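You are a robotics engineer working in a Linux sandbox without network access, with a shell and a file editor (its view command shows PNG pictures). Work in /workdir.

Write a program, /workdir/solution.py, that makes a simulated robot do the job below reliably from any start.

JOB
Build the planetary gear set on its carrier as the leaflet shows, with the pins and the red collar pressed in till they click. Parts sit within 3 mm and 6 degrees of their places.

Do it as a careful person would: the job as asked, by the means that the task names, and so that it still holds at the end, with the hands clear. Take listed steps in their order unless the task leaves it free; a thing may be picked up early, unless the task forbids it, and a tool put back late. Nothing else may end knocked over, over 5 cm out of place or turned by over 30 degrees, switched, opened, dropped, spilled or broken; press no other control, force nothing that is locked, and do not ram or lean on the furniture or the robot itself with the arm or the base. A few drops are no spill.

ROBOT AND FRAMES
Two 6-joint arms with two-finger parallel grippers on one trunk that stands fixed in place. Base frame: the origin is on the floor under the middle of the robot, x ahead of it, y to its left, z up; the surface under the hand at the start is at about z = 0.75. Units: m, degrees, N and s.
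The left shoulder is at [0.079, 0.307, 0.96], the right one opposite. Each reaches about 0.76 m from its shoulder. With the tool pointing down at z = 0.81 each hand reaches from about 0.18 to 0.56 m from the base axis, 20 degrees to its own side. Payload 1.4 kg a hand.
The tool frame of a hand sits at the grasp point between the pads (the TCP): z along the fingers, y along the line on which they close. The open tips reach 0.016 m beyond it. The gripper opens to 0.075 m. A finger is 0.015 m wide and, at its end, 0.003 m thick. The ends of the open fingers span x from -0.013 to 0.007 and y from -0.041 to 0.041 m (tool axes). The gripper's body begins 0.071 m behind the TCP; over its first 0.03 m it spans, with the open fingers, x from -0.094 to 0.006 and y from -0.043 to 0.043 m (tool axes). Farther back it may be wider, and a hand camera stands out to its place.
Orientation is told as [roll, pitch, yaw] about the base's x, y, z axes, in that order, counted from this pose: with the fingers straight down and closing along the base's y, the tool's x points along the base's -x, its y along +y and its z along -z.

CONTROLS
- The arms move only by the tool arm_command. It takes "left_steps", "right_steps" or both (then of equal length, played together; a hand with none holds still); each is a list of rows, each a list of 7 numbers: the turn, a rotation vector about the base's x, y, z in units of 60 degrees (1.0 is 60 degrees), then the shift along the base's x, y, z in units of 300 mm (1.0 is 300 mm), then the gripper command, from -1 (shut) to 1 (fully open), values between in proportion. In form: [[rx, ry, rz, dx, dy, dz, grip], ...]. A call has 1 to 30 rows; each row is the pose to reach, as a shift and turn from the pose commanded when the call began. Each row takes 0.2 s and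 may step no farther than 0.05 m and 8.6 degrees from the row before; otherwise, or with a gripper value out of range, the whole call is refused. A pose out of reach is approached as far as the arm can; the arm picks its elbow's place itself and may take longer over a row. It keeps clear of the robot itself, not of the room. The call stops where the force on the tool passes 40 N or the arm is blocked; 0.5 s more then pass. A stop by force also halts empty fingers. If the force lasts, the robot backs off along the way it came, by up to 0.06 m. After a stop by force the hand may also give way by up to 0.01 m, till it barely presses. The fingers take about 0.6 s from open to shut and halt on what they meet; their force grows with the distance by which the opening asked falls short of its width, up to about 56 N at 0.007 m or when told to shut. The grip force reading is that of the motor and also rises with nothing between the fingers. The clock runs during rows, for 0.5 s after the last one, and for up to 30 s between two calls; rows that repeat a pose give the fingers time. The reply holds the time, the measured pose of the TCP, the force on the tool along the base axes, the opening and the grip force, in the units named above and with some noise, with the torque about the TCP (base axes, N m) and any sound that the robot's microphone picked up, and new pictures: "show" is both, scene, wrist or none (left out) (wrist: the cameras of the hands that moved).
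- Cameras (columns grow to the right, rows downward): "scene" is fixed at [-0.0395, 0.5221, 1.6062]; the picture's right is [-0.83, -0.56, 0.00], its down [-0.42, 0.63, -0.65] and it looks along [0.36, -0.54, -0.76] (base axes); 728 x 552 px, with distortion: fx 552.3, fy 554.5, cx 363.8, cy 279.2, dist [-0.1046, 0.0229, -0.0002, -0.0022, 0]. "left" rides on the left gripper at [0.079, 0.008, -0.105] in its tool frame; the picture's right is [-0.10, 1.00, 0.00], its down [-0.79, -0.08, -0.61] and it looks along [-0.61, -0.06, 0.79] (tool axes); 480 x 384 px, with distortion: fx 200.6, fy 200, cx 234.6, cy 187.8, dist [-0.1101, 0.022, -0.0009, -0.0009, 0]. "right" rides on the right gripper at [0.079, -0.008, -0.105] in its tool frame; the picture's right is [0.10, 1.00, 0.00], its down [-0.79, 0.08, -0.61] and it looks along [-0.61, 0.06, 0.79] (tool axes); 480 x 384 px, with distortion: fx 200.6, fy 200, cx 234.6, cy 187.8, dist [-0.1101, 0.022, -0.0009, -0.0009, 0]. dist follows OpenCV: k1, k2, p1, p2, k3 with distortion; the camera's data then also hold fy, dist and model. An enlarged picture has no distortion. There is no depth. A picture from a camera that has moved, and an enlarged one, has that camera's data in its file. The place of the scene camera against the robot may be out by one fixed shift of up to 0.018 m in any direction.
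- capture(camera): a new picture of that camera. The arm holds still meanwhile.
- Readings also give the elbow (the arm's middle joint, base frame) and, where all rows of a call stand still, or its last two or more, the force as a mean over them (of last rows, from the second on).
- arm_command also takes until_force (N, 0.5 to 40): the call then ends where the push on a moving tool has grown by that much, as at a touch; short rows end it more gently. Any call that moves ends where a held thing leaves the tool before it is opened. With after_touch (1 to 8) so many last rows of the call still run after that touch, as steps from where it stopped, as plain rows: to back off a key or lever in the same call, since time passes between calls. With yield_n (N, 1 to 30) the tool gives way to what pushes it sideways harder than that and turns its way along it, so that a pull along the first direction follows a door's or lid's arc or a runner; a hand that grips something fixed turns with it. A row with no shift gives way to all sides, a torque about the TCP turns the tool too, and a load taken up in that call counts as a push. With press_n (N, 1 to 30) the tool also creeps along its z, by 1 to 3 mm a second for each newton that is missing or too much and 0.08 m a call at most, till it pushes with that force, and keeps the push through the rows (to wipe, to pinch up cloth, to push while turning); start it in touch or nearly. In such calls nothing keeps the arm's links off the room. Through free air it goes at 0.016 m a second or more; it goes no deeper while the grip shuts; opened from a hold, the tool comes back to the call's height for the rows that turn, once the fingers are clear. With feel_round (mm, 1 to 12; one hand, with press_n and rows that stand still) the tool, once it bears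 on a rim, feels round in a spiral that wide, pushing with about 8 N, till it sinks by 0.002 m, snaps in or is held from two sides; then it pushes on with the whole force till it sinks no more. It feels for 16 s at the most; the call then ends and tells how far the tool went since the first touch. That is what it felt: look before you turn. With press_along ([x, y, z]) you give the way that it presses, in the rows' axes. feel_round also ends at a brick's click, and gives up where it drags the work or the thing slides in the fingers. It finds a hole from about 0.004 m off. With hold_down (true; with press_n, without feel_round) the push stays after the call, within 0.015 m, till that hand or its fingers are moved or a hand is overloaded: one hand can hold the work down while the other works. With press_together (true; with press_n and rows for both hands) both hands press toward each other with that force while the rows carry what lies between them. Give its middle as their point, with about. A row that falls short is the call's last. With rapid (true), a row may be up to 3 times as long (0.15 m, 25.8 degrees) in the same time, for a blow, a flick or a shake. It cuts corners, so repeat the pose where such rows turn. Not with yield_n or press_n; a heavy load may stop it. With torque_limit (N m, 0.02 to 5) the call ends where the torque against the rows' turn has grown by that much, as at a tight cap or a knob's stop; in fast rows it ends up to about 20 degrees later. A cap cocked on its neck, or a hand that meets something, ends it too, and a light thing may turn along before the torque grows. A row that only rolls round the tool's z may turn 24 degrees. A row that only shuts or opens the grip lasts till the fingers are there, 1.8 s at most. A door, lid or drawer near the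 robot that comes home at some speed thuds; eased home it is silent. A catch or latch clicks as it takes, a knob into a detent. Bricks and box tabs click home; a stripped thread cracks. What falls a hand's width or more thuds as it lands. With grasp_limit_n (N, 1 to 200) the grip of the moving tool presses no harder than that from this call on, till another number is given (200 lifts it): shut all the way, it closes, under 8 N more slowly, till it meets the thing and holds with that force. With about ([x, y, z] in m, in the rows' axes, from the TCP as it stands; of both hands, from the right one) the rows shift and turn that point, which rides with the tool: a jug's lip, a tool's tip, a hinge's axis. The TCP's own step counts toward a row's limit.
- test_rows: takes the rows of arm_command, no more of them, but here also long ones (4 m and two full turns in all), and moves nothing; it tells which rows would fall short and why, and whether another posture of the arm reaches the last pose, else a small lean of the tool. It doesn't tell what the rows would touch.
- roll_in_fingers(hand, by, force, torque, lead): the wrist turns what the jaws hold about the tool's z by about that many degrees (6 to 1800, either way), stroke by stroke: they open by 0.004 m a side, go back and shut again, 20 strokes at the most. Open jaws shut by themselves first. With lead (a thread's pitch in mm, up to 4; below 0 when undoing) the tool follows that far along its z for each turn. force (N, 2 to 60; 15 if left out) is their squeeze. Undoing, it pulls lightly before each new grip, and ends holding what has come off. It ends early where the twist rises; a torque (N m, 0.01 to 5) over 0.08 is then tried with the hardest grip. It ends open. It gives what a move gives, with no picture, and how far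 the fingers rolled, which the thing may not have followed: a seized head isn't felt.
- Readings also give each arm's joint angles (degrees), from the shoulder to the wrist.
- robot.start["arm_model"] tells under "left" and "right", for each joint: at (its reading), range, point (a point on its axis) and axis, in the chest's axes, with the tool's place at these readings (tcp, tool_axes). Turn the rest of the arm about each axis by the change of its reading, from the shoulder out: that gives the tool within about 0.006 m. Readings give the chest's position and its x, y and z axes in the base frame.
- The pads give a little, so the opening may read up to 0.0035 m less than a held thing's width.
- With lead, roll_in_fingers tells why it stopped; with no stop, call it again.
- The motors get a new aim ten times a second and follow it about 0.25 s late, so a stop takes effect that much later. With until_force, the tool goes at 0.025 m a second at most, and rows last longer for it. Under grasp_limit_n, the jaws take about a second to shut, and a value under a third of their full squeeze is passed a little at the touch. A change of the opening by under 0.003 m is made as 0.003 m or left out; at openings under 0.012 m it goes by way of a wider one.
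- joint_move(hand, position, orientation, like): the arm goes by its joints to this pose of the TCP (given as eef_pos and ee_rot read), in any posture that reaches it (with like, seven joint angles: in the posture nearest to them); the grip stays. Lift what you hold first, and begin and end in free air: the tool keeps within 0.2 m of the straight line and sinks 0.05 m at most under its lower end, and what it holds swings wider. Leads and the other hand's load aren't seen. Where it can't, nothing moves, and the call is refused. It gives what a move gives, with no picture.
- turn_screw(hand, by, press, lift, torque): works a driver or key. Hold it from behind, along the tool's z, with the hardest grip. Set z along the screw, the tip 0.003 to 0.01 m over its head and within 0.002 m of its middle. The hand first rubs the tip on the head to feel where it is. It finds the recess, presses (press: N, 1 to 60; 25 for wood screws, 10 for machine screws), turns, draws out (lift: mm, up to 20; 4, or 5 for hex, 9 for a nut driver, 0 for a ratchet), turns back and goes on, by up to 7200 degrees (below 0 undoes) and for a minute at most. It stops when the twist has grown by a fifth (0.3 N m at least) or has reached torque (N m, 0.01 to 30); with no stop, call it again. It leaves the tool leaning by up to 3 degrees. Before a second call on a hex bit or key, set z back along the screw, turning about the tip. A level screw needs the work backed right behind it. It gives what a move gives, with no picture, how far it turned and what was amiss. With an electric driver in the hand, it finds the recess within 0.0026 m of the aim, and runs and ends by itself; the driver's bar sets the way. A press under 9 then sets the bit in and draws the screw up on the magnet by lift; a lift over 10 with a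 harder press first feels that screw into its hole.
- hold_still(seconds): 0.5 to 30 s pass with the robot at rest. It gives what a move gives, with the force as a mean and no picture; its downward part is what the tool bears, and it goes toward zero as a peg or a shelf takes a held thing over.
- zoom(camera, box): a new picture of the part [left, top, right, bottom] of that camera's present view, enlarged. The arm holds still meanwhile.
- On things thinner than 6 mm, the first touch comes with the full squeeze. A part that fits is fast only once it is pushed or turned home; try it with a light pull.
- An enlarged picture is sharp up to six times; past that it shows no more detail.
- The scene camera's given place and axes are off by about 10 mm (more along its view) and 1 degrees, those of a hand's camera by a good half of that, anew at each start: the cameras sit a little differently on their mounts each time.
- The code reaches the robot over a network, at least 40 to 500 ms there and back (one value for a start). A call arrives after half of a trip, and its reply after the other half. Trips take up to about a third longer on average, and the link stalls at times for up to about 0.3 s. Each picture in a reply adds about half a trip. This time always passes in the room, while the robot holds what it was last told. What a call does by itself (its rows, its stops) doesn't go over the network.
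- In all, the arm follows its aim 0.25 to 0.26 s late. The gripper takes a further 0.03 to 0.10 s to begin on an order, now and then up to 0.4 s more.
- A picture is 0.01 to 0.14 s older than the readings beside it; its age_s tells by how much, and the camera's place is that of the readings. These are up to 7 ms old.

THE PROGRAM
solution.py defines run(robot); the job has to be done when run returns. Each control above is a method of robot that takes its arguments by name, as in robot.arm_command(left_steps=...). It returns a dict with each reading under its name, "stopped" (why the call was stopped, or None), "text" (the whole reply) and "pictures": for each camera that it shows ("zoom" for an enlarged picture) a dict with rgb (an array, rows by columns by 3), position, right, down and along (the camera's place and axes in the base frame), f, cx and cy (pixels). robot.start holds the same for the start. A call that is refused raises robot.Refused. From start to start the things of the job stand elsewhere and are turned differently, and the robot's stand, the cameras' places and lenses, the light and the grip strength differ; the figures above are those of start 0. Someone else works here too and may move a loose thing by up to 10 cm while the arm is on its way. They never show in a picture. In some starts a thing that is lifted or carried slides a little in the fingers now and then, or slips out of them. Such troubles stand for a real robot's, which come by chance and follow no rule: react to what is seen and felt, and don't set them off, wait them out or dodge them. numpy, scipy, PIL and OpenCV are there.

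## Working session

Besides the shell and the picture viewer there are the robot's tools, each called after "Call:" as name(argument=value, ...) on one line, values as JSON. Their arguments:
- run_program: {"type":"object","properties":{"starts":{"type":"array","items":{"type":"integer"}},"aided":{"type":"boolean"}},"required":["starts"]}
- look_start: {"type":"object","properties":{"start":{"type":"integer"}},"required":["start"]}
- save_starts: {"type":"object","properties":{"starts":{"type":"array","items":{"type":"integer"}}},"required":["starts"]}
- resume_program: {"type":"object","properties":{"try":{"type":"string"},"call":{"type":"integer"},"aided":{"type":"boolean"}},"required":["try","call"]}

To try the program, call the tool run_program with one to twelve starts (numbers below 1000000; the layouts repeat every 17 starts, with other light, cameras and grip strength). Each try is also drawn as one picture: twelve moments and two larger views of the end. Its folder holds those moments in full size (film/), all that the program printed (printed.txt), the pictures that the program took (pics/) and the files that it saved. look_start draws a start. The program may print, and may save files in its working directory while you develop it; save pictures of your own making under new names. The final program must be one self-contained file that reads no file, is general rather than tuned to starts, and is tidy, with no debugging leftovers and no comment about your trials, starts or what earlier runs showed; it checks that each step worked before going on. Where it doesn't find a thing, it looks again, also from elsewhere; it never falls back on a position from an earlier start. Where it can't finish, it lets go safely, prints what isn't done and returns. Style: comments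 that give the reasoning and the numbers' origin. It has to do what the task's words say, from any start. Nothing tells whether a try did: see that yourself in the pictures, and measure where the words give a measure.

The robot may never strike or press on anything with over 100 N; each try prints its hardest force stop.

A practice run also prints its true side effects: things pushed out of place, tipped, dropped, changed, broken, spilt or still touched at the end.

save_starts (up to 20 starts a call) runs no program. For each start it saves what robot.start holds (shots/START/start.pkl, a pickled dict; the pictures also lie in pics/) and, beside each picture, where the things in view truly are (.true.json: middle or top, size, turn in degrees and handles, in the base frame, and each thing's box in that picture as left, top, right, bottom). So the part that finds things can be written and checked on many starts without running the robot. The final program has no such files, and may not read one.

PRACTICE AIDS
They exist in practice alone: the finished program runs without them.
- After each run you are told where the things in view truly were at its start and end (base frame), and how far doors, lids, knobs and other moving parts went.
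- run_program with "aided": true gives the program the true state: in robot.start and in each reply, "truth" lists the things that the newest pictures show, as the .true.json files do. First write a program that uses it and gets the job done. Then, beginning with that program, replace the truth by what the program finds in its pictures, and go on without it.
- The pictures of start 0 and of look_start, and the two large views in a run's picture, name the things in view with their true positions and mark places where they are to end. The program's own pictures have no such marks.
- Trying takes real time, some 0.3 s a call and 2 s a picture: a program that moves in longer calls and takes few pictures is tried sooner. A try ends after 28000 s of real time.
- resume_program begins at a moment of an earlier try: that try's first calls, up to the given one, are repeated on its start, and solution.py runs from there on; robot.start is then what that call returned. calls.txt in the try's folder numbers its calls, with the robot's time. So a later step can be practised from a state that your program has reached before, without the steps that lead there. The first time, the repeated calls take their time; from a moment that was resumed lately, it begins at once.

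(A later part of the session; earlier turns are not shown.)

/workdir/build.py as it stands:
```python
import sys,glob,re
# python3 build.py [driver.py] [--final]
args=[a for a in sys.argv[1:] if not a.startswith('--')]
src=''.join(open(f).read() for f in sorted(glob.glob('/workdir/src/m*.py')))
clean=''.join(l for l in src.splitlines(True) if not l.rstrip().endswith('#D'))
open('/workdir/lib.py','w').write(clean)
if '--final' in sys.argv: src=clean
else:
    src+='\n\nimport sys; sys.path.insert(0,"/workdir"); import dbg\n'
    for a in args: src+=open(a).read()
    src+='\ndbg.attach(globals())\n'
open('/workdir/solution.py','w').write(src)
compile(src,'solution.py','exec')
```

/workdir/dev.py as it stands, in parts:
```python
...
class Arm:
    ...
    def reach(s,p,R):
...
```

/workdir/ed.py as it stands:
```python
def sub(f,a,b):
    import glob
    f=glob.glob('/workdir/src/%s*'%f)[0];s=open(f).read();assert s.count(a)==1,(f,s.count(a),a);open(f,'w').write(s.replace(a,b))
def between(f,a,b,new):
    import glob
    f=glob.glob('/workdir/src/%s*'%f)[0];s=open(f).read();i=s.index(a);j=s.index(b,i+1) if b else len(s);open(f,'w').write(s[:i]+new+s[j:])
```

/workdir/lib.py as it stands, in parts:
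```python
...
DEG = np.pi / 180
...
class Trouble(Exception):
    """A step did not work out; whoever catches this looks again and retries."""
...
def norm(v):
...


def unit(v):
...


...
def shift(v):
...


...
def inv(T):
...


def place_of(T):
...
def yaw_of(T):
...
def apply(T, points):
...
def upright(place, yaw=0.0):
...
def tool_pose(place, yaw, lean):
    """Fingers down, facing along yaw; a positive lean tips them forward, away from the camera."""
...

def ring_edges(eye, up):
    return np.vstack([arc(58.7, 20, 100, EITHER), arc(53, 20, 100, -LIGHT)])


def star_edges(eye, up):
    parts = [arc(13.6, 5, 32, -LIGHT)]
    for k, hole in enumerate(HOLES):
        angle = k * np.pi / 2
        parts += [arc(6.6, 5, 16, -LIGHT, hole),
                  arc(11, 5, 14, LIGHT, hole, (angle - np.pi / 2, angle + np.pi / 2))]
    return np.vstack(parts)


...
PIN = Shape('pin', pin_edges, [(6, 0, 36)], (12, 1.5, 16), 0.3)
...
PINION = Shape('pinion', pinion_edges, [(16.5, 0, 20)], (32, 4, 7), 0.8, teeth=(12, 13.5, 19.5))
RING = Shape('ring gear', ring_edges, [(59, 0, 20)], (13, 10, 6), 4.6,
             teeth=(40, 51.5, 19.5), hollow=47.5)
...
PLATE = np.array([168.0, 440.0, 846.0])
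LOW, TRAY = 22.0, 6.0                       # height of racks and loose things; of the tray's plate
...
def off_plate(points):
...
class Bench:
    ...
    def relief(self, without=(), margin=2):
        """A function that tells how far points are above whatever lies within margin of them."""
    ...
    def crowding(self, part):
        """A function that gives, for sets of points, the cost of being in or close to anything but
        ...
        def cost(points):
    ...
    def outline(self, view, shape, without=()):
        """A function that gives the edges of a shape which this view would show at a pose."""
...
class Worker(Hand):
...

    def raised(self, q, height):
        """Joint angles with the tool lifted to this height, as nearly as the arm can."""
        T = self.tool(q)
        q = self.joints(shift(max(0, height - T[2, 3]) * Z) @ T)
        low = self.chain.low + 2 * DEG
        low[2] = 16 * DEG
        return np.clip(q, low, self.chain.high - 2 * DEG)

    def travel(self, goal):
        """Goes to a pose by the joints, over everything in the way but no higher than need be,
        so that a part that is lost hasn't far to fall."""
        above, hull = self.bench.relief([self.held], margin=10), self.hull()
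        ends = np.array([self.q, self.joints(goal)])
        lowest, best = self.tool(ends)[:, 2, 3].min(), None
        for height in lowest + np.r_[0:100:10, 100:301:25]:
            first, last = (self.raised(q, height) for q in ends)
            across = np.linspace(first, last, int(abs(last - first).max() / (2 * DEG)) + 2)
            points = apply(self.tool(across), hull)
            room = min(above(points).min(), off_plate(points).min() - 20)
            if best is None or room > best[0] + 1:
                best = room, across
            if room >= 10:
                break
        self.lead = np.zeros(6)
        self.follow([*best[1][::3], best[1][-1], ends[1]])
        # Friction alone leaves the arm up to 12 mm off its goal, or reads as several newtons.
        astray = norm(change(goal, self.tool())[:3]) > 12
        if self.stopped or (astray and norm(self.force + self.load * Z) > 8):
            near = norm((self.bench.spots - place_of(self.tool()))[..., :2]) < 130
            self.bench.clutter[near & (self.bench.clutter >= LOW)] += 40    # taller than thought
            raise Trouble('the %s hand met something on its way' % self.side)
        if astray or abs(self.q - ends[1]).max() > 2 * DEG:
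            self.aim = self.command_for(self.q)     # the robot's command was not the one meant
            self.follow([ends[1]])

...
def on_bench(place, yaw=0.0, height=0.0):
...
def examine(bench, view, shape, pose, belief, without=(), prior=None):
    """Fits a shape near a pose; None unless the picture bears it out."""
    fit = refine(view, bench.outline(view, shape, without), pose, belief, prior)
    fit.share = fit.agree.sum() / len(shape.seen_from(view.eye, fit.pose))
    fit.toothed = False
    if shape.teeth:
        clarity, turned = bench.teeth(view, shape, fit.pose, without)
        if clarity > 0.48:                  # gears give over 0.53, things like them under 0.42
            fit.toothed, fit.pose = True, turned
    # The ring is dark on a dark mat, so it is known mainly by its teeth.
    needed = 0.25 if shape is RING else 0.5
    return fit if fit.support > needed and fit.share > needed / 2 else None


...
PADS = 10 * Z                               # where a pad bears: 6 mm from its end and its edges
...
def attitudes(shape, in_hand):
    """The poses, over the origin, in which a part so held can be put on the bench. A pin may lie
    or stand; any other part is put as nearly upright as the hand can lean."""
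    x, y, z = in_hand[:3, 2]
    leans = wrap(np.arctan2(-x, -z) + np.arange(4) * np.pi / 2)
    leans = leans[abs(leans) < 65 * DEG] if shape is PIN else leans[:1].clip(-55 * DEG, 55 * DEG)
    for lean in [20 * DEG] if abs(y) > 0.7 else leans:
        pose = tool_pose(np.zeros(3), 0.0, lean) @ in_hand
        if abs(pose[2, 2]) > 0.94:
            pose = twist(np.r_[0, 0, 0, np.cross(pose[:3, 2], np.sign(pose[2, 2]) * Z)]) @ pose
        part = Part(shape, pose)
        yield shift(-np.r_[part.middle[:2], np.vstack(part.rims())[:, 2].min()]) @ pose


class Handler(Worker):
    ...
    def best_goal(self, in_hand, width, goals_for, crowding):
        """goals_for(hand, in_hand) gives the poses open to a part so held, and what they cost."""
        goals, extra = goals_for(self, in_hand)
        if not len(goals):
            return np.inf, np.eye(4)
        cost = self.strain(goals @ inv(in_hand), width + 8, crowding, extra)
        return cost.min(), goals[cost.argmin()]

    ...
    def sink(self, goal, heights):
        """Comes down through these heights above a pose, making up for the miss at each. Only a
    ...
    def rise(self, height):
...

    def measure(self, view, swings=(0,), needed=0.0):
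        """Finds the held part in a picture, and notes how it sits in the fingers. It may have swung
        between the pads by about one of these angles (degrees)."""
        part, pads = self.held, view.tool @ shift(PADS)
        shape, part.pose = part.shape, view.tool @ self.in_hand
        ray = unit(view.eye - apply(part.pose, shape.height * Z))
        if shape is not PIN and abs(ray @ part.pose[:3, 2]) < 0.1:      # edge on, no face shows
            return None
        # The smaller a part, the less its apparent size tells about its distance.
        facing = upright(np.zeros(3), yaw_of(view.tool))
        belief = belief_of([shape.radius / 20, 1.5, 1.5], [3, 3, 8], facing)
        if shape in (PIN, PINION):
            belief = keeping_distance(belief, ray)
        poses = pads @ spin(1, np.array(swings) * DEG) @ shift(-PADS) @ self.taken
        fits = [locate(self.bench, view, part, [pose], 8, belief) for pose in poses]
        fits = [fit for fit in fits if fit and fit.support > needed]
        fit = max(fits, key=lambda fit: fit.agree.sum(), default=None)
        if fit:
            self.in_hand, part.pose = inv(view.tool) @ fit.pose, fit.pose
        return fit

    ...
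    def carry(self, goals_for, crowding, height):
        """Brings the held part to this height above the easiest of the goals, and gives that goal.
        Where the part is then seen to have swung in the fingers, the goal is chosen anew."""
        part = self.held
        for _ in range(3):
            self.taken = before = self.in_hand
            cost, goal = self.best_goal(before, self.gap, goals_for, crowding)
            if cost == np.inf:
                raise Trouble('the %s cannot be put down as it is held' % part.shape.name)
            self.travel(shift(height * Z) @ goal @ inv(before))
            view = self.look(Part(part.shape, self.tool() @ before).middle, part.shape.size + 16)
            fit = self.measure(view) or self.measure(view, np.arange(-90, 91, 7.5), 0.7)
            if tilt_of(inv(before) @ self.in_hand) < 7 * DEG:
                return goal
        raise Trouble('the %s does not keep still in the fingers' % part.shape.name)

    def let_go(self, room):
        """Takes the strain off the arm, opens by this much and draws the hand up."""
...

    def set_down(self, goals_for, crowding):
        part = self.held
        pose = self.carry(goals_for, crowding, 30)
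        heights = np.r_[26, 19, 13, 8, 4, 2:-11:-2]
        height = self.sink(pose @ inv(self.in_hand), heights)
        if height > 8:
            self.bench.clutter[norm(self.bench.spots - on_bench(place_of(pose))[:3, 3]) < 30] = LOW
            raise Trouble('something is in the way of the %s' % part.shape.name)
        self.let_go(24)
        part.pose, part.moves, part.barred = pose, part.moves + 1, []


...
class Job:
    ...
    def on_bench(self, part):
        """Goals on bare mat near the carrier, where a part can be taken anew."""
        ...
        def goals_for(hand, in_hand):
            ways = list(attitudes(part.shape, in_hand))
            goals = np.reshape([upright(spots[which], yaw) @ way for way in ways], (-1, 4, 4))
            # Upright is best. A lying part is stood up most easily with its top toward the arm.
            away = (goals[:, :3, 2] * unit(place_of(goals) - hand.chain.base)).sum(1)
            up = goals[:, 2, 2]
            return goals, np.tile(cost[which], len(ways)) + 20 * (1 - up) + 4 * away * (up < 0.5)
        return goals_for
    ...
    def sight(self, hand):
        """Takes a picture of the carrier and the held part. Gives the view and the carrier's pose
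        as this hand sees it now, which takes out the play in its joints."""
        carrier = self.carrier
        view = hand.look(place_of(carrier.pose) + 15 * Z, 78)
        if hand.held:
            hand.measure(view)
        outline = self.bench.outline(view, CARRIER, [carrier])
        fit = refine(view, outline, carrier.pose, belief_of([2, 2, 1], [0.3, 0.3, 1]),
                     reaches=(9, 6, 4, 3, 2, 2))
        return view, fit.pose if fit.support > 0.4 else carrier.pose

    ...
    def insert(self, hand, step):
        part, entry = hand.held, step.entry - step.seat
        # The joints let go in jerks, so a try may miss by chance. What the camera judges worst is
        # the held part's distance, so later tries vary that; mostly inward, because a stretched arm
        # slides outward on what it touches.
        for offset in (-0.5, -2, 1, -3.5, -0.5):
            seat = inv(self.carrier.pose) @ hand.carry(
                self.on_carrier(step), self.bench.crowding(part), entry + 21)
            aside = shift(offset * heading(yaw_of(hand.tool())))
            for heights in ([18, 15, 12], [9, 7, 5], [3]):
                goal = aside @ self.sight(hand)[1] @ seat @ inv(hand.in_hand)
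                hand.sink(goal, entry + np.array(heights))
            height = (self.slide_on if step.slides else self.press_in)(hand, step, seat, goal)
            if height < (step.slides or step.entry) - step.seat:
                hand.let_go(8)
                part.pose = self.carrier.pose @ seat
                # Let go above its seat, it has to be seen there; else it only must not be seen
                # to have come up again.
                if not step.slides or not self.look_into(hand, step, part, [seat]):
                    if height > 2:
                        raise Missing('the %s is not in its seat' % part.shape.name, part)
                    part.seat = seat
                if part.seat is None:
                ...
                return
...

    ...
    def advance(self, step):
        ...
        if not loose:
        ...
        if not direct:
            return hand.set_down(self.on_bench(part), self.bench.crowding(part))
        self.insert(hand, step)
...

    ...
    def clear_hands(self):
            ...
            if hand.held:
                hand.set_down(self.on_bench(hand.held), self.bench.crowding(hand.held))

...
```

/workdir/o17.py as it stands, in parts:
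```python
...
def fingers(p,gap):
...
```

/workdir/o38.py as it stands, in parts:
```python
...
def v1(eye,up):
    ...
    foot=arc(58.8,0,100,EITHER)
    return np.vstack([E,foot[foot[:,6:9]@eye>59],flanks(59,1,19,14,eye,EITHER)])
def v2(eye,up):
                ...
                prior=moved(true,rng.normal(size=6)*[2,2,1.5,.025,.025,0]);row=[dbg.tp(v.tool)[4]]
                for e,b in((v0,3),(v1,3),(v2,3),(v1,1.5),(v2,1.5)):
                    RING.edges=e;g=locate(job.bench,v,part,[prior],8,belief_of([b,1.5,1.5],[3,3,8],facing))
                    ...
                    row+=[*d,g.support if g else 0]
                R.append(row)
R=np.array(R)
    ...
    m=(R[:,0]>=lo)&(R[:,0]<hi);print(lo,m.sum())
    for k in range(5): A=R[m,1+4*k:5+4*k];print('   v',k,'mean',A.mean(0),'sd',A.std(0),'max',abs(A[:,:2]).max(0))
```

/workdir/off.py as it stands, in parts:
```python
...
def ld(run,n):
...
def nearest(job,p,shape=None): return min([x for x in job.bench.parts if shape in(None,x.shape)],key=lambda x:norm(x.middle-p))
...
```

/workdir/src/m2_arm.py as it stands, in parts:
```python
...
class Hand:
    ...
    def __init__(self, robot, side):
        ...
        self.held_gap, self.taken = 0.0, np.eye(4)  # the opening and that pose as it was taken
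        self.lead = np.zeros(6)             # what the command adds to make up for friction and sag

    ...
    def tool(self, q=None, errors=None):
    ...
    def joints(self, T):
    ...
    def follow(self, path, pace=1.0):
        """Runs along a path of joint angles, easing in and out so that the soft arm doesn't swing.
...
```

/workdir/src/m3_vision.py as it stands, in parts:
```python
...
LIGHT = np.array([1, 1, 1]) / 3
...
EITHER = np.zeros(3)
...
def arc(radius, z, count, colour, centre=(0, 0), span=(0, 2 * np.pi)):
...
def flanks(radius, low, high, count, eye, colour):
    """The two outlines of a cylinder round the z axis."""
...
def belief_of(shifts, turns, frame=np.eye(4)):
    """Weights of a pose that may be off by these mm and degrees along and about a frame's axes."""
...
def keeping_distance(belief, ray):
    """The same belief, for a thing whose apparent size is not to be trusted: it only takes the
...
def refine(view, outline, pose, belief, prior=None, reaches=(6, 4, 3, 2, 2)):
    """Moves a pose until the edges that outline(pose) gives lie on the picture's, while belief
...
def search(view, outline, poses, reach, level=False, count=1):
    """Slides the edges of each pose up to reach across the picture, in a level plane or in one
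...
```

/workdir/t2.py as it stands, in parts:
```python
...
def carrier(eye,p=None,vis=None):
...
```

View /workdir/v/a.png

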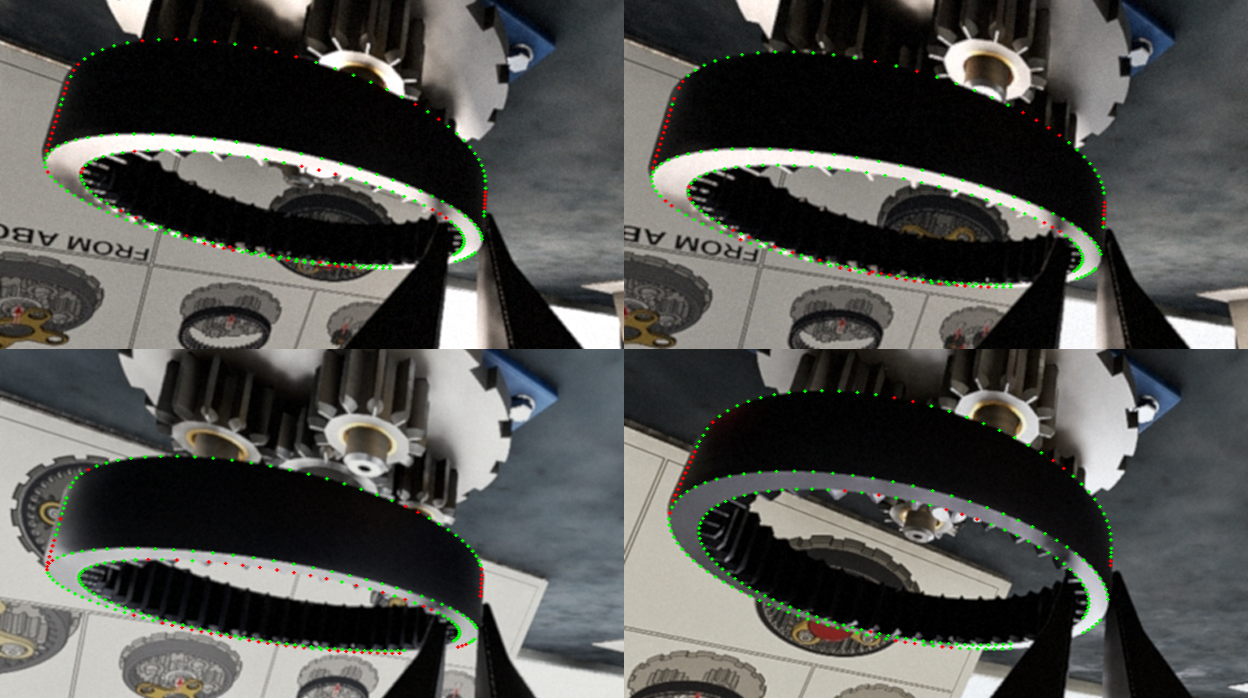

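```bash
cd /workdir && sed -e 's/for e,b in((v0,3),(v1,3),(v2,3),(v1,1.5),(v2,1.5))/for e,b in((v0,3),(v2,2))/' -e 's/range(5): A/range(2): A/' -e 's/flanks(59,1/flanks(59.4,1/' -e 's/R.append(row)/R.append(row);abs(row[7])>1.8 and print(run,n,np.array(row),dbg.d6(true,prior))/' o38.py > o38b.py && python3 o38b.py 032 036 | cut -c1-170
```

```text
032_start0 1046 [26.17 -0.02 -1.91  2.45  0.53 -0.27 -0.52  2.08  0.52] [-1.31 -0.26  1.18  2.14 -1.8  -0.  ]
032_start0 1046 [26.17 -1.12 -0.1  -1.83  0.68 -2.3   0.17 -2.43  0.6 ] [ 2.69  1.56  0.4  -0.45  2.09  0.  ]
032_start28 789 [26.01  1.94 -1.55 -0.76  0.42  3.91  0.16 -2.69  0.  ] [-2.51 -2.36 -2.65 -1.38 -4.45 -0.  ]
032_start28 789 [26.01 -3.42  0.95 -0.16  0.53 -1.76 -0.13 -2.34  0.56] [ 2.59 -0.69  1.28 -0.7   2.52 -0.  ]
036_start12 1085 [31.04  5.09  2.02  1.65  0.48  3.8   2.11  1.89  0.4 ] [-2.27 -0.31  1.62 -1.34  2.8  -0.  ]
036_start12 1093 [30.76  2.04 -0.35 -0.14  0.48 -0.26  1.27  2.38  0.48] [-1.78  2.34 -0.13  1.13 -1.86 -0.  ]
036_start5 910 [45.32 -3.99 -4.94 -1.53  0.41  1.3   1.22  4.16  0.25] [ 1.3  -0.04 -1.55 -2.18 -2.24  0.  ]
036_start5 910 [45.32  0.93 -4.27  2.    0.41  1.32 -2.64  2.03  0.39] [-2.31 -2.73 -0.35  3.26  0.4   0.  ]
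036_start5 920 [45.72  3.59  3.57  4.16  0.38  2.66  1.33  3.4   0.37] [-0.38 -1.33 -0.39 -1.11 -3.47 -0.  ]
036_start5 964 [47.5  -2.97 -5.12 -1.12  0.44  1.72  0.34  4.23  0.33] [-0.76  0.09 -1.86 -0.4  -2.1   0.  ]
036_start5 1015 [41.32  1.78  0.15  3.81  0.5   0.46 -0.15  3.57  0.49] [-1.51  1.06  1.11  0.51 -3.38 -0.  ]
036_start5 1019 [40.42 -0.97 -0.42  1.25  0.41  0.98 -2.2   1.97  0.41] [-2.42 -3.47 -1.73  2.04 -0.25  0.  ]
0 42
   v 0 mean [-0.19  0.29 -0.14  0.8 ] sd [1.25 0.76 0.83 0.16] max [3.42 1.91]
   v 1 mean [-1.04  0.65 -0.62  0.77] sd [1.01 0.59 0.89 0.17] max [3.91 1.92]
27 27
   v 0 mean [-0.24  0.38  0.03  0.78] sd [2.03 0.65 0.85 0.17] max [5.09 2.02]
   v 1 mean [-1.21  0.72 -0.17  0.75] sd [1.08 0.64 0.88 0.16] max [3.8  2.11]
37 66
   v 0 mean [-0.3 -0.2  0.   0.7] sd [1.75 1.53 0.95 0.17] max [5.05 5.12]
   v 1 mean [-0.65  0.07  0.11  0.69] sd [1.21 0.9  1.12 0.18] max [3.25 3.52]
```

```bash
cd /workdir && python3 - <<'EOF'
s=open('o38.py').read()
s=s.replace("for e,b in((v0,3),(v1,3),(v2,3),(v1,1.5),(v2,1.5)):","for e,b,re_ in((v2,2,(6,4,3,2,2)),(v2,2,(12,9,6,4,3,2,2)),(v2,2,(9,9,6,6,4,3,2,2)),(v2,1.2,(12,9,6,4,3,2,2)),(v0,2,(12,9,6,4,3,2,2))):\n                    lib.refine.__defaults__=(None,re_)").replace("flanks(59,1","flanks(59.4,1")
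open('o38b.py','w').write(s)
EOF
python3 o38b.py 032 036 | cut -c1-170
```

```text
0 42
   v 0 mean [-1.04  0.65 -0.62  0.77] sd [1.01 0.59 0.89 0.17] max [3.91 1.92]
   v 1 mean [-1.06  0.64 -0.74  0.81] sd [1.14 0.8  0.48 0.16] max [3.91 3.38]
   v 2 mean [-1.04  0.62 -0.78  0.82] sd [1.27 0.81 0.68 0.12] max [5.19 3.38]
   v 3 mean [-0.86  0.62 -0.73  0.78] sd [1.19 0.5  0.9  0.15] max [4.35 1.8 ]
   v 4 mean [ 0.06  0.33 -0.18  0.79] sd [1.7  0.78 0.54 0.17] max [4.92 3.38]
27 27
   v 0 mean [-1.21  0.72 -0.17  0.75] sd [1.08 0.64 0.88 0.16] max [3.8  2.11]
   v 1 mean [-1.5   0.73 -0.41  0.83] sd [0.31 0.58 0.24 0.06] max [2.39 1.58]
   v 2 mean [-1.5   0.71 -0.49  0.81] sd [0.44 0.6  0.44 0.1 ] max [3.04 1.58]
   v 3 mean [-1.38  0.66 -0.4   0.82] sd [0.52 0.59 0.43 0.07] max [2.97 1.53]
   v 4 mean [-0.35  0.29 -0.04  0.81] sd [1.58 0.52 0.61 0.15] max [5.41 1.16]
37 66
   v 0 mean [-0.65  0.07  0.11  0.69] sd [1.21 0.9  1.12 0.18] max [3.25 3.52]
   v 1 mean [-1.05  0.34 -0.15  0.75] sd [0.74 0.32 0.99 0.12] max [2.   1.57]
   v 2 mean [-1.07  0.27 -0.16  0.76] sd [0.8  0.67 1.02 0.11] max [2.66 4.33]
   v 3 mean [-0.92  0.17 -0.14  0.74] sd [0.82 0.71 0.84 0.13] max [3.72 4.96]
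   v 4 mean [-0.25 -0.18 -0.05  0.75] sd [1.49 0.97 0.74 0.12] max [5.32 5.19]
```

```bash
cd /workdir && cat > e41.py <<'EOF'
from ed import *
between('m4',"def ring_edges","def star_edges",'''def ring_edges(eye, up):
    edges = [arc(59.1, 20, 100, EITHER), arc(53.2, 20, 100, -LIGHT)]
    if unit(eye)[2] < 0.65:                 # seen this flat, its black wall tells more than its top
        foot = arc(59.3, 0, 100, -LIGHT)
        edges += [foot[foot[:, 6:9] @ eye > 59.3], flanks(59.6, 1, 19, 14, eye, -LIGHT)]
    return np.vstack(edges)


''')
sub('m4',"ring_edges, [(59, 0, 20)]","ring_edges, [(59.5, 0, 20)]")
sub('m7',"""    fit = refine(view, bench.outline(view, shape, without), pose, belief, prior)
""","""    # A tilt of a few degrees moves the edges of the large ring a long way.
    reaches = (12, 9) * (shape is RING) + (6, 4, 3, 2, 2)
    fit = refine(view, bench.outline(view, shape, without), pose, belief, prior, reaches)
""")
between('m8',"    def measure(self","        poses = pads @ spin",'''    def measure(self, view, close=False, swings=(0,), needed=0.0):
        """Finds the held part in a picture, and notes how it sits in the fingers. It may have swung
        between the pads by about one of these angles (degrees)."""
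        part, pads = self.held, view.tool @ shift(PADS)
        shape, part.pose = part.shape, view.tool @ self.in_hand
        ray = unit(view.eye - apply(part.pose, shape.height * Z))
        # Seen square to its axis, a gear shows no face, and a pin no swing.
        edge_on = abs(ray @ part.pose[:3, 2]) < 0.1
        if edge_on and (shape is not PIN or len(swings) > 1):
            return None
        # The smaller a part, the less its apparent size tells about its distance.
        facing = upright(np.zeros(3), yaw_of(view.tool))
        belief = belief_of([min(shape.radius / 20, 2), 1.5, 1.5], [3, 3, 8], facing)
        if shape is PIN:
            belief = belief_of(1.5, [1.5, 0.3 if edge_on else 1.5, 8], facing)
        if shape is PINION or (shape is PIN and not close):
            belief = keeping_distance(belief, ray)
''')
sub('m8',"            fit = self.measure(view) or self.measure(view, np.arange(-90, 91, 7.5), 0.7)\n","            fit = self.measure(view, True) or self.measure(view, True, np.arange(-90, 91, 5), 0.75)\n            self.taken = self.in_hand\n")
sub('m9',"""        fit = refine(view, outline, carrier.pose, belief_of([2, 2, 1], [0.3, 0.3, 1]),
                     reaches=(9, 6, 4, 3, 2, 2))
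""","""        poses = [carrier.pose] + [pose for _, pose in search(view, outline, [carrier.pose], 8)]
        fit = max((refine(view, outline, pose, belief_of(2, [0.3, 0.3, 1]), carrier.pose,
                          (9, 6, 4, 3, 2, 2)) for pose in poses), key=lambda fit: fit.support)
""")
sub('m9',"for offset in (-0.5, -2, 1, -3.5, -0.5):","for inward in np.array([0.5, 2.2, -1.2, 3.7, 0.5]) + 0.7 * (step.shape in (PIN, PINION)):")
sub('m9',"aside = shift(offset * heading","aside = shift(inward * heading")
# last resort for putting down
sub('m8',"""    or stand; any other part is put as nearly upright as the hand can lean.\"\"\"""","""    or stand; any other part is put as nearly upright as the hand can lean. The last one, at the
    hand's easiest lean, is for when no other is within reach.\"\"\"""")
sub('m8',"    for lean in [20 * DEG] if abs(y) > 0.7 else leans:","    for lean in [*leans[:len(leans) * (abs(y) < 0.7)], 20 * DEG]:")
sub('m9',"""            return goals, np.tile(cost[which], len(ways)) + 20 * (1 - up) + 4 * away * (up < 0.5)""","""            extra = np.tile(cost[which], len(ways)) + 20 * (1 - up) + 4 * away * (up < 0.5)
            extra[-len(which):] += 200 * (len(ways) > 1)
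            return goals, extra""")
sub('m9',"goals = np.reshape([upright(spots[which], yaw) @ way for way in ways], (-1, 4, 4))","goals = np.vstack([upright(spots[which], yaw) @ way for way in ways])")
sub('m8',"""        if not len(goals):
            return np.inf, np.eye(4)
""","")
between('m8',"    def set_down",None,'''    def set_down(self, goals_of):
        """Puts the held part on the bench. If it bears on something too soon, either that spot is
        taken or the part has slid in the fingers; so each further spot is allowed more."""
        part = self.held
        for allowed in (8, 14, 22):
            pose = self.carry(goals_of(part), self.bench.crowding(part), 22 + allowed)
            heights = np.r_[np.arange(18 + allowed, 7, -6), 4, 2:-11:-2]
            height = self.sink(pose @ inv(self.in_hand), heights)
            dbg.log('touched', height)  #D
            if height < allowed:
                self.let_go(24)
                part.pose, part.moves, part.barred = pose, part.moves + 1, []
                return
            self.bench.clutter[norm(self.bench.spots - on_bench(place_of(pose))[:3, 3]) < 30] = LOW
            self.rise(25)
        raise Trouble('something is in the way of the %s' % part.shape.name)
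''')
sub('m9',"return hand.set_down(self.on_bench(part), self.bench.crowding(part))","return hand.set_down(self.on_bench)")
sub('m9',"hand.set_down(self.on_bench(hand.held), self.bench.crowding(hand.held))","hand.set_down(self.on_bench)")
# travel
between('m6',"    def raised(self","        self.lead = np.zeros(6)",'''    def raised(self, q, height):
        """Joint angles with the tool lifted to this height, as nearly as the arm can."""
        T = self.tool(q)
        T[..., 2, 3] = np.maximum(T[..., 2, 3], height)
        low = self.chain.low + 2 * DEG
        low[2] = 16 * DEG
        return np.clip(self.joints(T), low, self.chain.high - 2 * DEG)

    def route(self, end):
        """A path to these joint angles that stays 10 mm over everything in the way but goes no
        higher than need be, so that a part that is lost hasn't far to fall."""
        above, hull = self.bench.relief([self.held], margin=10), self.hull()
        line = np.linspace(self.q, end, int(abs(end - self.q).max() / (2 * DEG)) + 2)
        lowest = self.tool(line[[0, -1]])[:, 2, 3].min()
        heights = np.maximum(self.tool(line)[:, 2, 3], lowest)
        for _ in range(5):
            points = apply(self.tool(self.raised(line, heights)), hull)
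            over_plate = np.where(off_plate(points) < 30, points[..., 2] - PLATE[2] - 20, 10)
            lack = (10 - np.minimum(above(points), over_plate).min(1)).clip(0)
            # The arm cuts corners, so it rises early and comes down late; and only once.
            heights = np.maximum(heights, ndimage.maximum_filter1d((heights + lack) * (lack > 0), 7))
            heights = np.minimum(*(np.maximum.accumulate(heights[::k])[::k] for k in (1, -1)))
        return [*self.raised(line, heights.clip(max=lowest + 300)), end]

    def travel(self, goal):
        end = self.joints(goal)
''')
sub('m6',"        self.follow([*best[1][::3], best[1][-1], ends[1]])\n","        self.follow(self.route(end))\n")
sub('m6',"abs(self.q - ends[1]).max()","abs(self.q - end).max()")
sub('m6',"self.follow([ends[1]])","self.follow([end])")
EOF
python3 e41.py && python3 build.py && cat > o40.py <<'EOF'
from off import *
import time
job,h,v=ld('036_start9',803)
part=nearest(job,v.target);h.held=part;h.in_hand=inv(h.tool())@shift(0*Z)@tool_pose([322.8,299.7,774],-15.2*DEG,40*DEG)@inv(tool_pose([322.8,299.7,774],-15.2*DEG,40*DEG))@part.pose
A=tool_pose([322.8,299.7,774],-15.2*DEG,40*DEG);h.in_hand=inv(A)@part.pose;h.q=h.joints(shift(36*Z)@A)
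t=time.time();p=np.array(h.route(h.joints(tool_pose([552.8,-39,806+49],-62.8*DEG,40*DEG))));print(time.time()-t);print(place_of(h.tool(p))[::2].round().T)
h.held=None;h.in_hand=np.eye(4)
for a,b in((tool_pose([270,430,970],30*DEG,15*DEG),tool_pose([700,300,810],0,50*DEG)),(tool_pose([230,250,810],90*DEG,0),tool_pose([600,50,850],-20*DEG,30*DEG))):
    h.q=h.joints(a);p=np.array(h.route(h.joints(b)));print(place_of(h.tool(p))[::3].round().T)
EOF
python3 o40.py; python3 - <<'EOF'
s=open('/workdir/o38b.py').read()
import re
s=re.sub(r"for e,b,re_ in\(.*\):\n.*\n","for e,b in((ring_edges,2),):\n",s).replace("range(5): A","range(1): A")
open('/workdir/o38b.py','w').write(s)
EOF
python3 o38b.py 032 036
```

```text
0.022301435470581055
[[323. 339. 354. 369. 384. 399. 413. 427. 440. 453. 465. 477. 488. 498. 507. 516. 524. 531. 538. 543. 548. 551. 554. 556. 557. 557. 556. 554. 553.]
 [300. 294. 288. 281. 274. 266. 257. 247. 237. 226. 215. 203. 190. 177. 164. 150. 136. 121. 106.  91.  76.  61.  45.  30.  14.  -1. -16. -32. -39.]
 [859. 859. 859. 859. 859. 859. 859. 859. 859. 859. 859. 859. 859. 859. 859. 860. 862. 862. 863. 863. 863. 863. 862. 861. 860. 859. 858. 856. 855.]]
[[270. 311. 353. 396. 438. 480. 521. 560. 596. 629. 659. 685. 700.]
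 [430. 439. 444. 446. 443. 437. 426. 412. 394. 372. 347. 320. 300.]
 [970. 967. 962. 954. 945. 933. 919. 904. 886. 867. 847. 825. 810.]]
[[230. 255. 280. 305. 329. 352. 375. 397. 419. 439. 459. 478. 496. 512. 528. 542. 556. 568. 578. 588. 595. 600.]
 [250. 246. 240. 235. 228. 221. 213. 204. 195. 186. 175. 165. 154. 142. 131. 119. 107.  95.  82.  70.  58.  50.]
 [868. 868. 867. 867. 867. 867. 867. 867. 867. 867. 867. 867. 867. 867. 866. 865. 863. 861. 858. 855. 852. 850.]]
0 42
   v 0 mean [-1.87  0.92 -1.18  0.75] sd [1.22 0.63 0.6  0.15] max [3.91 2.24]
27 27
   v 0 mean [-2.44  1.01 -0.82  0.81] sd [0.43 0.59 0.4  0.06] max [3.83 1.87]
37 66
   v 0 mean [-1.76  0.46 -0.26  0.72] sd [1.01 0.84 1.03 0.14] max [2.89 4.69]
```

```bash
cd /workdir && ls && wc -l src/*.py solution.py && cat o38b.py && cat o40.py
```

```text
__pycache__
build.py
cal.pkl
d1.py
d2.py
d3.py
dbg.py
det.pkl
dev.py
e1.py
e2.py
e40.py
e41.py
ed.py
edge.py
fd.py
fits.pkl
kin.py
lg
lib.py
mm.py
mont.py
mv.py
o1.py
o10.py
o11.py
o12.py
o13.py
o14.py
o15.py
o16.py
o17.py
o18.py
o2.py
o20.py
o21.py
o22.py
o23.py
o24.py
o25.py
o26.py
o27.py
o28.py
o29.py
o3.py
o30.py
o31.py
o32.py
o33.py
o34.py
o35.py
o36.pkl
o36.py
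o37.py
o38.py
o38b.py
o39.py
o4.py
o40.py
o5.py
o6.py
o7.py
o8.py
o9.py
obs.pkl
off.py
p1.py
pics
plot.py
reach.py
runs
shots
skip
solution.py
src
src_bak1
src_bak2
src_bak3
src_bak4
src_bak5
st.py
start0
t1.py
t2.py
t3.py
t4.py
t5.py
t6.py
t7.py
t8.py
v
   114 src/m1_geometry.py
   265 src/m2_arm.py
   262 src/m3_vision.py
   206 src/m4_parts.py
   178 src/m5_bench.py
   120 src/m6_worker.py
   196 src/m7_survey.py
   300 src/m8_handling.py
   364 src/m9_job.py
  2010 solution.py
  4015 total
from off import *
import sys,os
def tr(run,n,name):
    S=pickle.load(open(f'runs/{run}/d/%04d.pkl'%n,'rb'))[-1];return [(np.array(t['centre'])*1000,t) for t in S['truth'] if t['name']==name]
def v0(eye,up): return np.vstack([arc(58.7, 20, 100, EITHER), arc(53, 20, 100, -LIGHT)])
def v1(eye,up):
    E=v0(eye,up)
    if unit(eye)[2]>0.65: return E
    foot=arc(58.8,0,100,EITHER)
    return np.vstack([E,foot[foot[:,6:9]@eye>59],flanks(59.4,1,19,14,eye,EITHER)])
def v2(eye,up):
    E=v0(eye,up)
    if unit(eye)[2]>0.65: return E
    foot=arc(58.8,0,100,-LIGHT)
    return np.vstack([E,foot[foot[:,6:9]@eye>59],flanks(59.4,1,19,14,eye,-LIGHT)])
rng=np.random.default_rng(0);R=[]
for f in sorted(sum([glob.glob('runs/%s*/log.txt'%r) for r in sys.argv[1:]],[])):
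    run=f.split('/')[1];on=False;k=0
    for l in open(f):
        w=l.split()
        if len(w)<3: continue
        if w[1]=='INSERT': on=w[2]=='ring';k=0
        if w[1]=='carrier' and on and k<3:
            k+=1;n=int(w[0]);job,h,v=ld(run,n);c=job.carrier;part=h.held
            if part is None: continue
            f0=refine(v,job.bench.outline(v,CARRIER,[c]),c.pose,belief_of([2,2,1],[.3,.3,1]),reaches=(9,6,4,3,2,2))
            T=tr(run,n,'ring gear');C=tr(run,n,'planet carrier')
            if f0.support<.5 or not T or not C or T[0][1]['tilt']>1: continue
            tc=C[0][0];tc[2]=782;true=upright(place_of(f0.pose)+T[0][0]-tc-10*Z,yaw_of(part.pose));facing=upright(np.zeros(3),yaw_of(v.tool))
            for rep in range(3):
                prior=moved(true,rng.normal(size=6)*[2,2,1.5,.025,.025,0]);row=[dbg.tp(v.tool)[4]]
                for e,b in((ring_edges,2),):
                    RING.edges=e;g=locate(job.bench,v,part,[prior],8,belief_of([b,1.5,1.5],[3,3,8],facing))
                    d=(Part(RING,g.pose if g else prior).middle-Part(RING,true).middle)@facing[:3,:3]
                    row+=[*d,g.support if g else 0]
                R.append(row)
R=np.array(R)
for lo,hi in((0,27),(27,37),(37,70)):
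    m=(R[:,0]>=lo)&(R[:,0]<hi);print(lo,m.sum())
    for k in range(1): A=R[m,1+4*k:5+4*k];print('   v',k,'mean',A.mean(0),'sd',A.std(0),'max',abs(A[:,:2]).max(0))
from off import *
import time
job,h,v=ld('036_start9',803)
part=nearest(job,v.target);h.held=part;h.in_hand=inv(h.tool())@shift(0*Z)@tool_pose([322.8,299.7,774],-15.2*DEG,40*DEG)@inv(tool_pose([322.8,299.7,774],-15.2*DEG,40*DEG))@part.pose
A=tool_pose([322.8,299.7,774],-15.2*DEG,40*DEG);h.in_hand=inv(A)@part.pose;h.q=h.joints(shift(36*Z)@A)
t=time.time();p=np.array(h.route(h.joints(tool_pose([552.8,-39,806+49],-62.8*DEG,40*DEG))));print(time.time()-t);print(place_of(h.tool(p))[::2].round().T)
h.held=None;h.in_hand=np.eye(4)
for a,b in((tool_pose([270,430,970],30*DEG,15*DEG),tool_pose([700,300,810],0,50*DEG)),(tool_pose([230,250,810],90*DEG,0),tool_pose([600,50,850],-20*DEG,30*DEG))):
    h.q=h.joints(a);p=np.array(h.route(h.joints(b)));print(place_of(h.tool(p))[::3].round().T)
```

```bash
cd /workdir && cat src/m4_parts.py
```

```text
# --------------------------------------------------------------------- parts
#
# Sizes are those of the set, measured in enlarged pictures. The gears have module 2.5, with 12,
# 16 and 40 teeth. A part's frame has z along its axis and its origin in the lower face; that of
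# the carrier lies in the top of the disc.

DISC = 32.0                                 # top of the carrier's disc above the bench
ORBIT = 35.0                                # from the post to each pin: half of 2.5 * (12 + 16)
HOLES = ORBIT * heading(np.arange(4) * np.pi / 2)


class Shape:
    """A kind of part.

    edges(eye, up) gives its edge table, solids the cylinders (radius, from z, to z) that enclose
    it, and teeth their number with the radius and height of a circle that runs over their ends.
    hold tells what width the fingers close on, how far their pads stay short of the part's axis,
    and how far their tips stay above its lower face. weight is in N, reckoned for steel.
    """

    def __init__(self, name, edges, solids, hold=(0, 0, 0), weight=0, teeth=None, hollow=0):
        self.name, self.edges, self.solids = name, edges, solids
        self.hold, self.weight, self.teeth, self.hollow = hold, weight, teeth, hollow
        self.radius, self.height = solids[0][0], solids[-1][2]
        self.size = max(self.radius, self.height / 2)

    def seen_from(self, eye, pose):
        return self.edges(apply(inv(pose), eye), pose[2, :3])


def carrier_edges(eye, up):
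    notch, parts = 4.47 * DEG, []
    for angle in np.arange(16) * np.pi / 8:
        land = (angle + notch + 0.01, angle + np.pi / 8 - notch - 0.01)
        parts += [arc(63.6, 0, 5, LIGHT, span=land),
                  arc(60, 0, 3, LIGHT, span=(angle - notch + 0.015, angle + notch - 0.015))]
        for side in (-1, 1):
            out = heading(angle + side * notch)
            parts.append(segment(60.6 * out, 63 * out, 2, side * np.cross(out, Z), LIGHT))
    flat = np.vstack(parts + [arc(7, 0, 20, -LIGHT, hole) for hole in HOLES])
    return np.vstack([flat[~behind_cylinder(flat[:, :3], eye, 9, 0.5, 36)],
                      arc(4.8, 35.1, 24, LIGHT), flanks(8, 3, 22, 10, eye, EITHER),
                      flanks(6, 28, 33, 3, eye, EITHER)])


def pin_edges(eye, up):
    """The light comes from above: it shows a standing pin's end, and a lying pin's upper side."""
    profile = [(5, 0), (6, 1), (6, 34.5), (4.5, 36)]
    socket = arc(2, 36, 12 * (unit(eye - 36 * Z)[2] > 0.5), -LIGHT)
    if abs(up[2]) > 0.7:
        face = arc(*profile[-1 if up[2] > 0 else 0], 24, LIGHT)
        edges = silhouette(profile, 24, eye, EITHER)
        return np.vstack([edges[abs(edges[:, 2] - face[0, 2]) > 0.1], face, socket])
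    sides = flanks(6, 2, 34, 12, eye, LIGHT)
    edges = [sides[sides[:, 6:9] @ up > -0.85], socket]     # the underside is lost in its shadow
    for (radius, z), out in zip(profile, (-Z, -Z, Z, Z)):
        facing = unit(eye - z * Z) @ out
        # The rim of an end shows until the chamfer hides it; that of the chamfer shows as a step
        # only from along the pin.
        if facing > -0.5 if radius < 6 else abs(facing) > 0.75 or facing <= -0.5:
            rim = arc(radius, z, 32, LIGHT)
            rim = rim[(rim[:, 6:9] @ up > 0.2) & (rim[:, 6:9] @ unit(eye * [1, 1, 0]) > 0.2)]
            beyond = unit(out - 0.7 * np.sign(facing) * rim[:, 6:9])
            edges.append(edge_rows(rim[:, :3], rim[:, 3:6], beyond, LIGHT))
    return np.vstack(edges)


def socket_end(view, pose):
    """Which end of a pin has the socket that the leaflet shows on top: 1 for the upper end of this
    pose, -1 for the other, 0 if this view doesn't tell. The plain end varies in grey by under 3 %,
    the other by over 9 %, except from straight ahead, where the socket's wall doesn't show."""
    facing = unit(view.eye - apply(pose, 18 * Z)) @ pose[:3, 2]
    face = np.vstack([arc(radius, 36 * (facing > 0), 16, LIGHT) for radius in (0.8, 1.5, 2.6)])
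    grey = np.log(view.sample(view.pixels(apply(pose, face[:, :3]))).mean(-1) + 20)
    dbg.log('socket', facing, grey.std())  #D
    plain = grey.std() < 0.04 and abs(facing) < 0.95
    return np.sign(facing) * (abs(facing) > 0.5) * (-1 if plain else grey.std() > 0.08)


def bearing_edges(eye, up):
    return np.vstack([arc(16.5, 4, 48, LIGHT), bore(8.3, 4, 0.4, 28, eye)])


def sun_edges(eye, up):
    root = arc(17.1, 16.5, 48, LIGHT)
    return np.vstack([root[~behind_cylinder(root[:, :3], eye, 13, 17, 22)],
                      arc(9.9, 22, 32, WARM), arc(8.15, 22, 32, -LIGHT)])


def pinion_edges(eye, up):
    return np.vstack([arc(11.9, 20, 48, LIGHT), arc(8.2, 20, 32, WARM), bore(6.15, 20, 1, 32, eye)])


def ring_edges(eye, up):
    edges = [arc(59.1, 20, 100, EITHER), arc(53.2, 20, 100, -LIGHT)]
    if unit(eye)[2] < 0.65:                 # seen this flat, its black wall tells more than its top
        foot = arc(59.3, 0, 100, -LIGHT)
        edges += [foot[foot[:, 6:9] @ eye > 59.3], flanks(59.6, 1, 19, 14, eye, -LIGHT)]
    return np.vstack(edges)


def star_edges(eye, up):
    parts = [arc(13.6, 5, 32, -LIGHT)]
    for k, hole in enumerate(HOLES):
        angle = k * np.pi / 2
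        parts += [arc(6.6, 5, 16, -LIGHT, hole),
                  arc(11, 5, 14, LIGHT, hole, (angle - np.pi / 2, angle + np.pi / 2))]
    return np.vstack(parts)


def collar_edges(eye, up):
    edges = silhouette([(16.6, 0), (18.1, 1.5), (18.1, 10.5), (16.6, 12)], 56, eye, RED)
    if unit(eye)[2] < 0.8:                  # seen this flat, the top glares white
        edges[edges[:, 2] > 10.4, 9:] = EITHER
    return edges


CARRIER = Shape('carrier', carrier_edges, [(64, -DISC, 0), (8, 0, 26), (6, 26, 35)])
PIN = Shape('pin', pin_edges, [(6, 0, 36)], (12, 1.5, 16), 0.3)
BEARING = Shape('bearing', bearing_edges, [(16.5, 0, 4)], (33, 0, -1.5), 0.2)
SUN = Shape('centre gear', sun_edges, [(22, 0, 16.5), (12.4, 16.5, 22)], (43, 4, 4), 1.4,
            teeth=(16, 18.7, 16.2))
PINION = Shape('pinion', pinion_edges, [(16.5, 0, 20)], (32, 4, 7), 0.8, teeth=(12, 13.5, 19.5))
RING = Shape('ring gear', ring_edges, [(59.5, 0, 20)], (13, 10, 6), 4.6,
             teeth=(40, 51.5, 19.5), hollow=47.5)
STAR = Shape('star plate', star_edges, [(46, 0, 5)], (42.5, 0, 0.3), 1.0)
COLLAR = Shape('collar', collar_edges, [(18, 0, 12)], (36, 2, 2), 0.3)


class Part:
    def __init__(self, shape, pose):
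        self.shape, self.pose = shape, pose
        self.seat = None                    # its place on the carrier, once it is in it
        self.studied_by = None              # the side whose camera has had a close look at it
        self.sighted = Z                    # the way from it to the camera at that look
        self.doubts = 0                     # close looks in a row that left something open
        self.moves = 0                      # how often it has been put down on the bench
        self.barred = []                    # tool poses in which the robot is in its own way

    @property
    def middle(self):
        return apply(self.pose, self.shape.height / 2 * Z)

    @property
    def stands(self):
        return self.pose[2, 2] > 0.8

    @property
    def lies(self):
        return abs(self.pose[2, 2]) < 0.6

    def clashes(self, other):
        """Whether this part's middle is in the other part, unless one lies inside the other."""
        apart = norm((other.middle - self.middle)[:2])
        small, large = sorted((self.shape, other.shape), key=lambda shape: shape.radius)
        return large.hollow - small.radius + 2 < apart < max(other.shape.radius, 10) + 2

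    def flipped(self):
        return self.pose @ shift(self.shape.height * Z) @ spin(0, np.pi)

    def rims(self):
        """For each solid, points round its two ends."""
        return [apply(self.pose, np.vstack([arc(radius, z, 24, EITHER)[:, :3] for z in ends]))
                for radius, *ends in self.shape.solids]

    def hides(self, points, eye):
        back = inv(self.pose)
        points, eye = apply(back, points), apply(back, eye)
        hidden = np.any([behind_cylinder(points, eye, radius + 0.6, low + 0.5, high - 0.5)
                         for radius, low, high in self.shape.solids], 0)
        ray = eye - points
        shares = ((np.array([0, self.shape.height]) - points[:, 2:]) / ray[:, 2:]).clip(0)
        crossings = points[:, None] + shares[..., None] * ray[:, None]
        return hidden & (norm(crossings[..., :2]).max(1) >= self.shape.hollow)


def finger_edges(gap):
    """The outline of the fingertips as the hand's own camera sees it, in tool axes."""
    parts = []
    for side in (-1, 1):
        corners = np.array([(4.7, 6.4, -4), (4.7, 3.2, 14), (4.7, 2.1, 16), (4.7, 0.5, 16),
                            (3.2, 0, 16), (-5, 0, 16), (-8.3, 0, 14), (-19, 0, 2)])
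        corners[:, 1] = side * (corners[:, 1] + gap / 2 + 0.4)
        parts += [segment(a, b, count, out, EITHER) for a, b, count, out in
                  zip(corners[::2], corners[1::2], (10, 3, 8, 10), (side * Y, Z, Z, unit(Z - X)))]
    return np.vstack(parts)


def hand_hull(opening, camera):
    """Points on the outside of a hand, in tool axes: fingers, body, wrist and camera."""
    depth = np.r_[16:-9:-6, -16:-72:-11]
    stations = [-71, -39, -24, -4, 16]
    back = np.interp(depth, stations, [-94, -75, -50, -26, -6])
    thick = np.interp(depth, stations, [20, 20, 14, 7, 3])
    points = [(x, side * (opening / 2 + y), z)
              for z, x_back, y_out in zip(depth, back, thick)
              for x in np.linspace(x_back, 6, int((6 - x_back) / (7 if z > -9 else 14)) + 2)
              for y in (0, y_out * (1 if x > -30 else 0.4)) for side in (-1, 1)]
    points += [(x, y, z) for x in np.linspace(-94, 6, 6) for y in np.linspace(-48, 48, 6)
               for z in (-71, -101)]
    points += [(-44 + 45 * np.cos(a), 45 * np.sin(a), z)
               for a in np.arange(8) * np.pi / 4 for z in (-135, -175, -215, -255)]
    cube = np.stack(np.meshgrid(*[[-14, 0, 14]] * 3), -1).reshape(-1, 3)
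    return np.vstack([points, apply(camera, cube - 8 * Z)])
```

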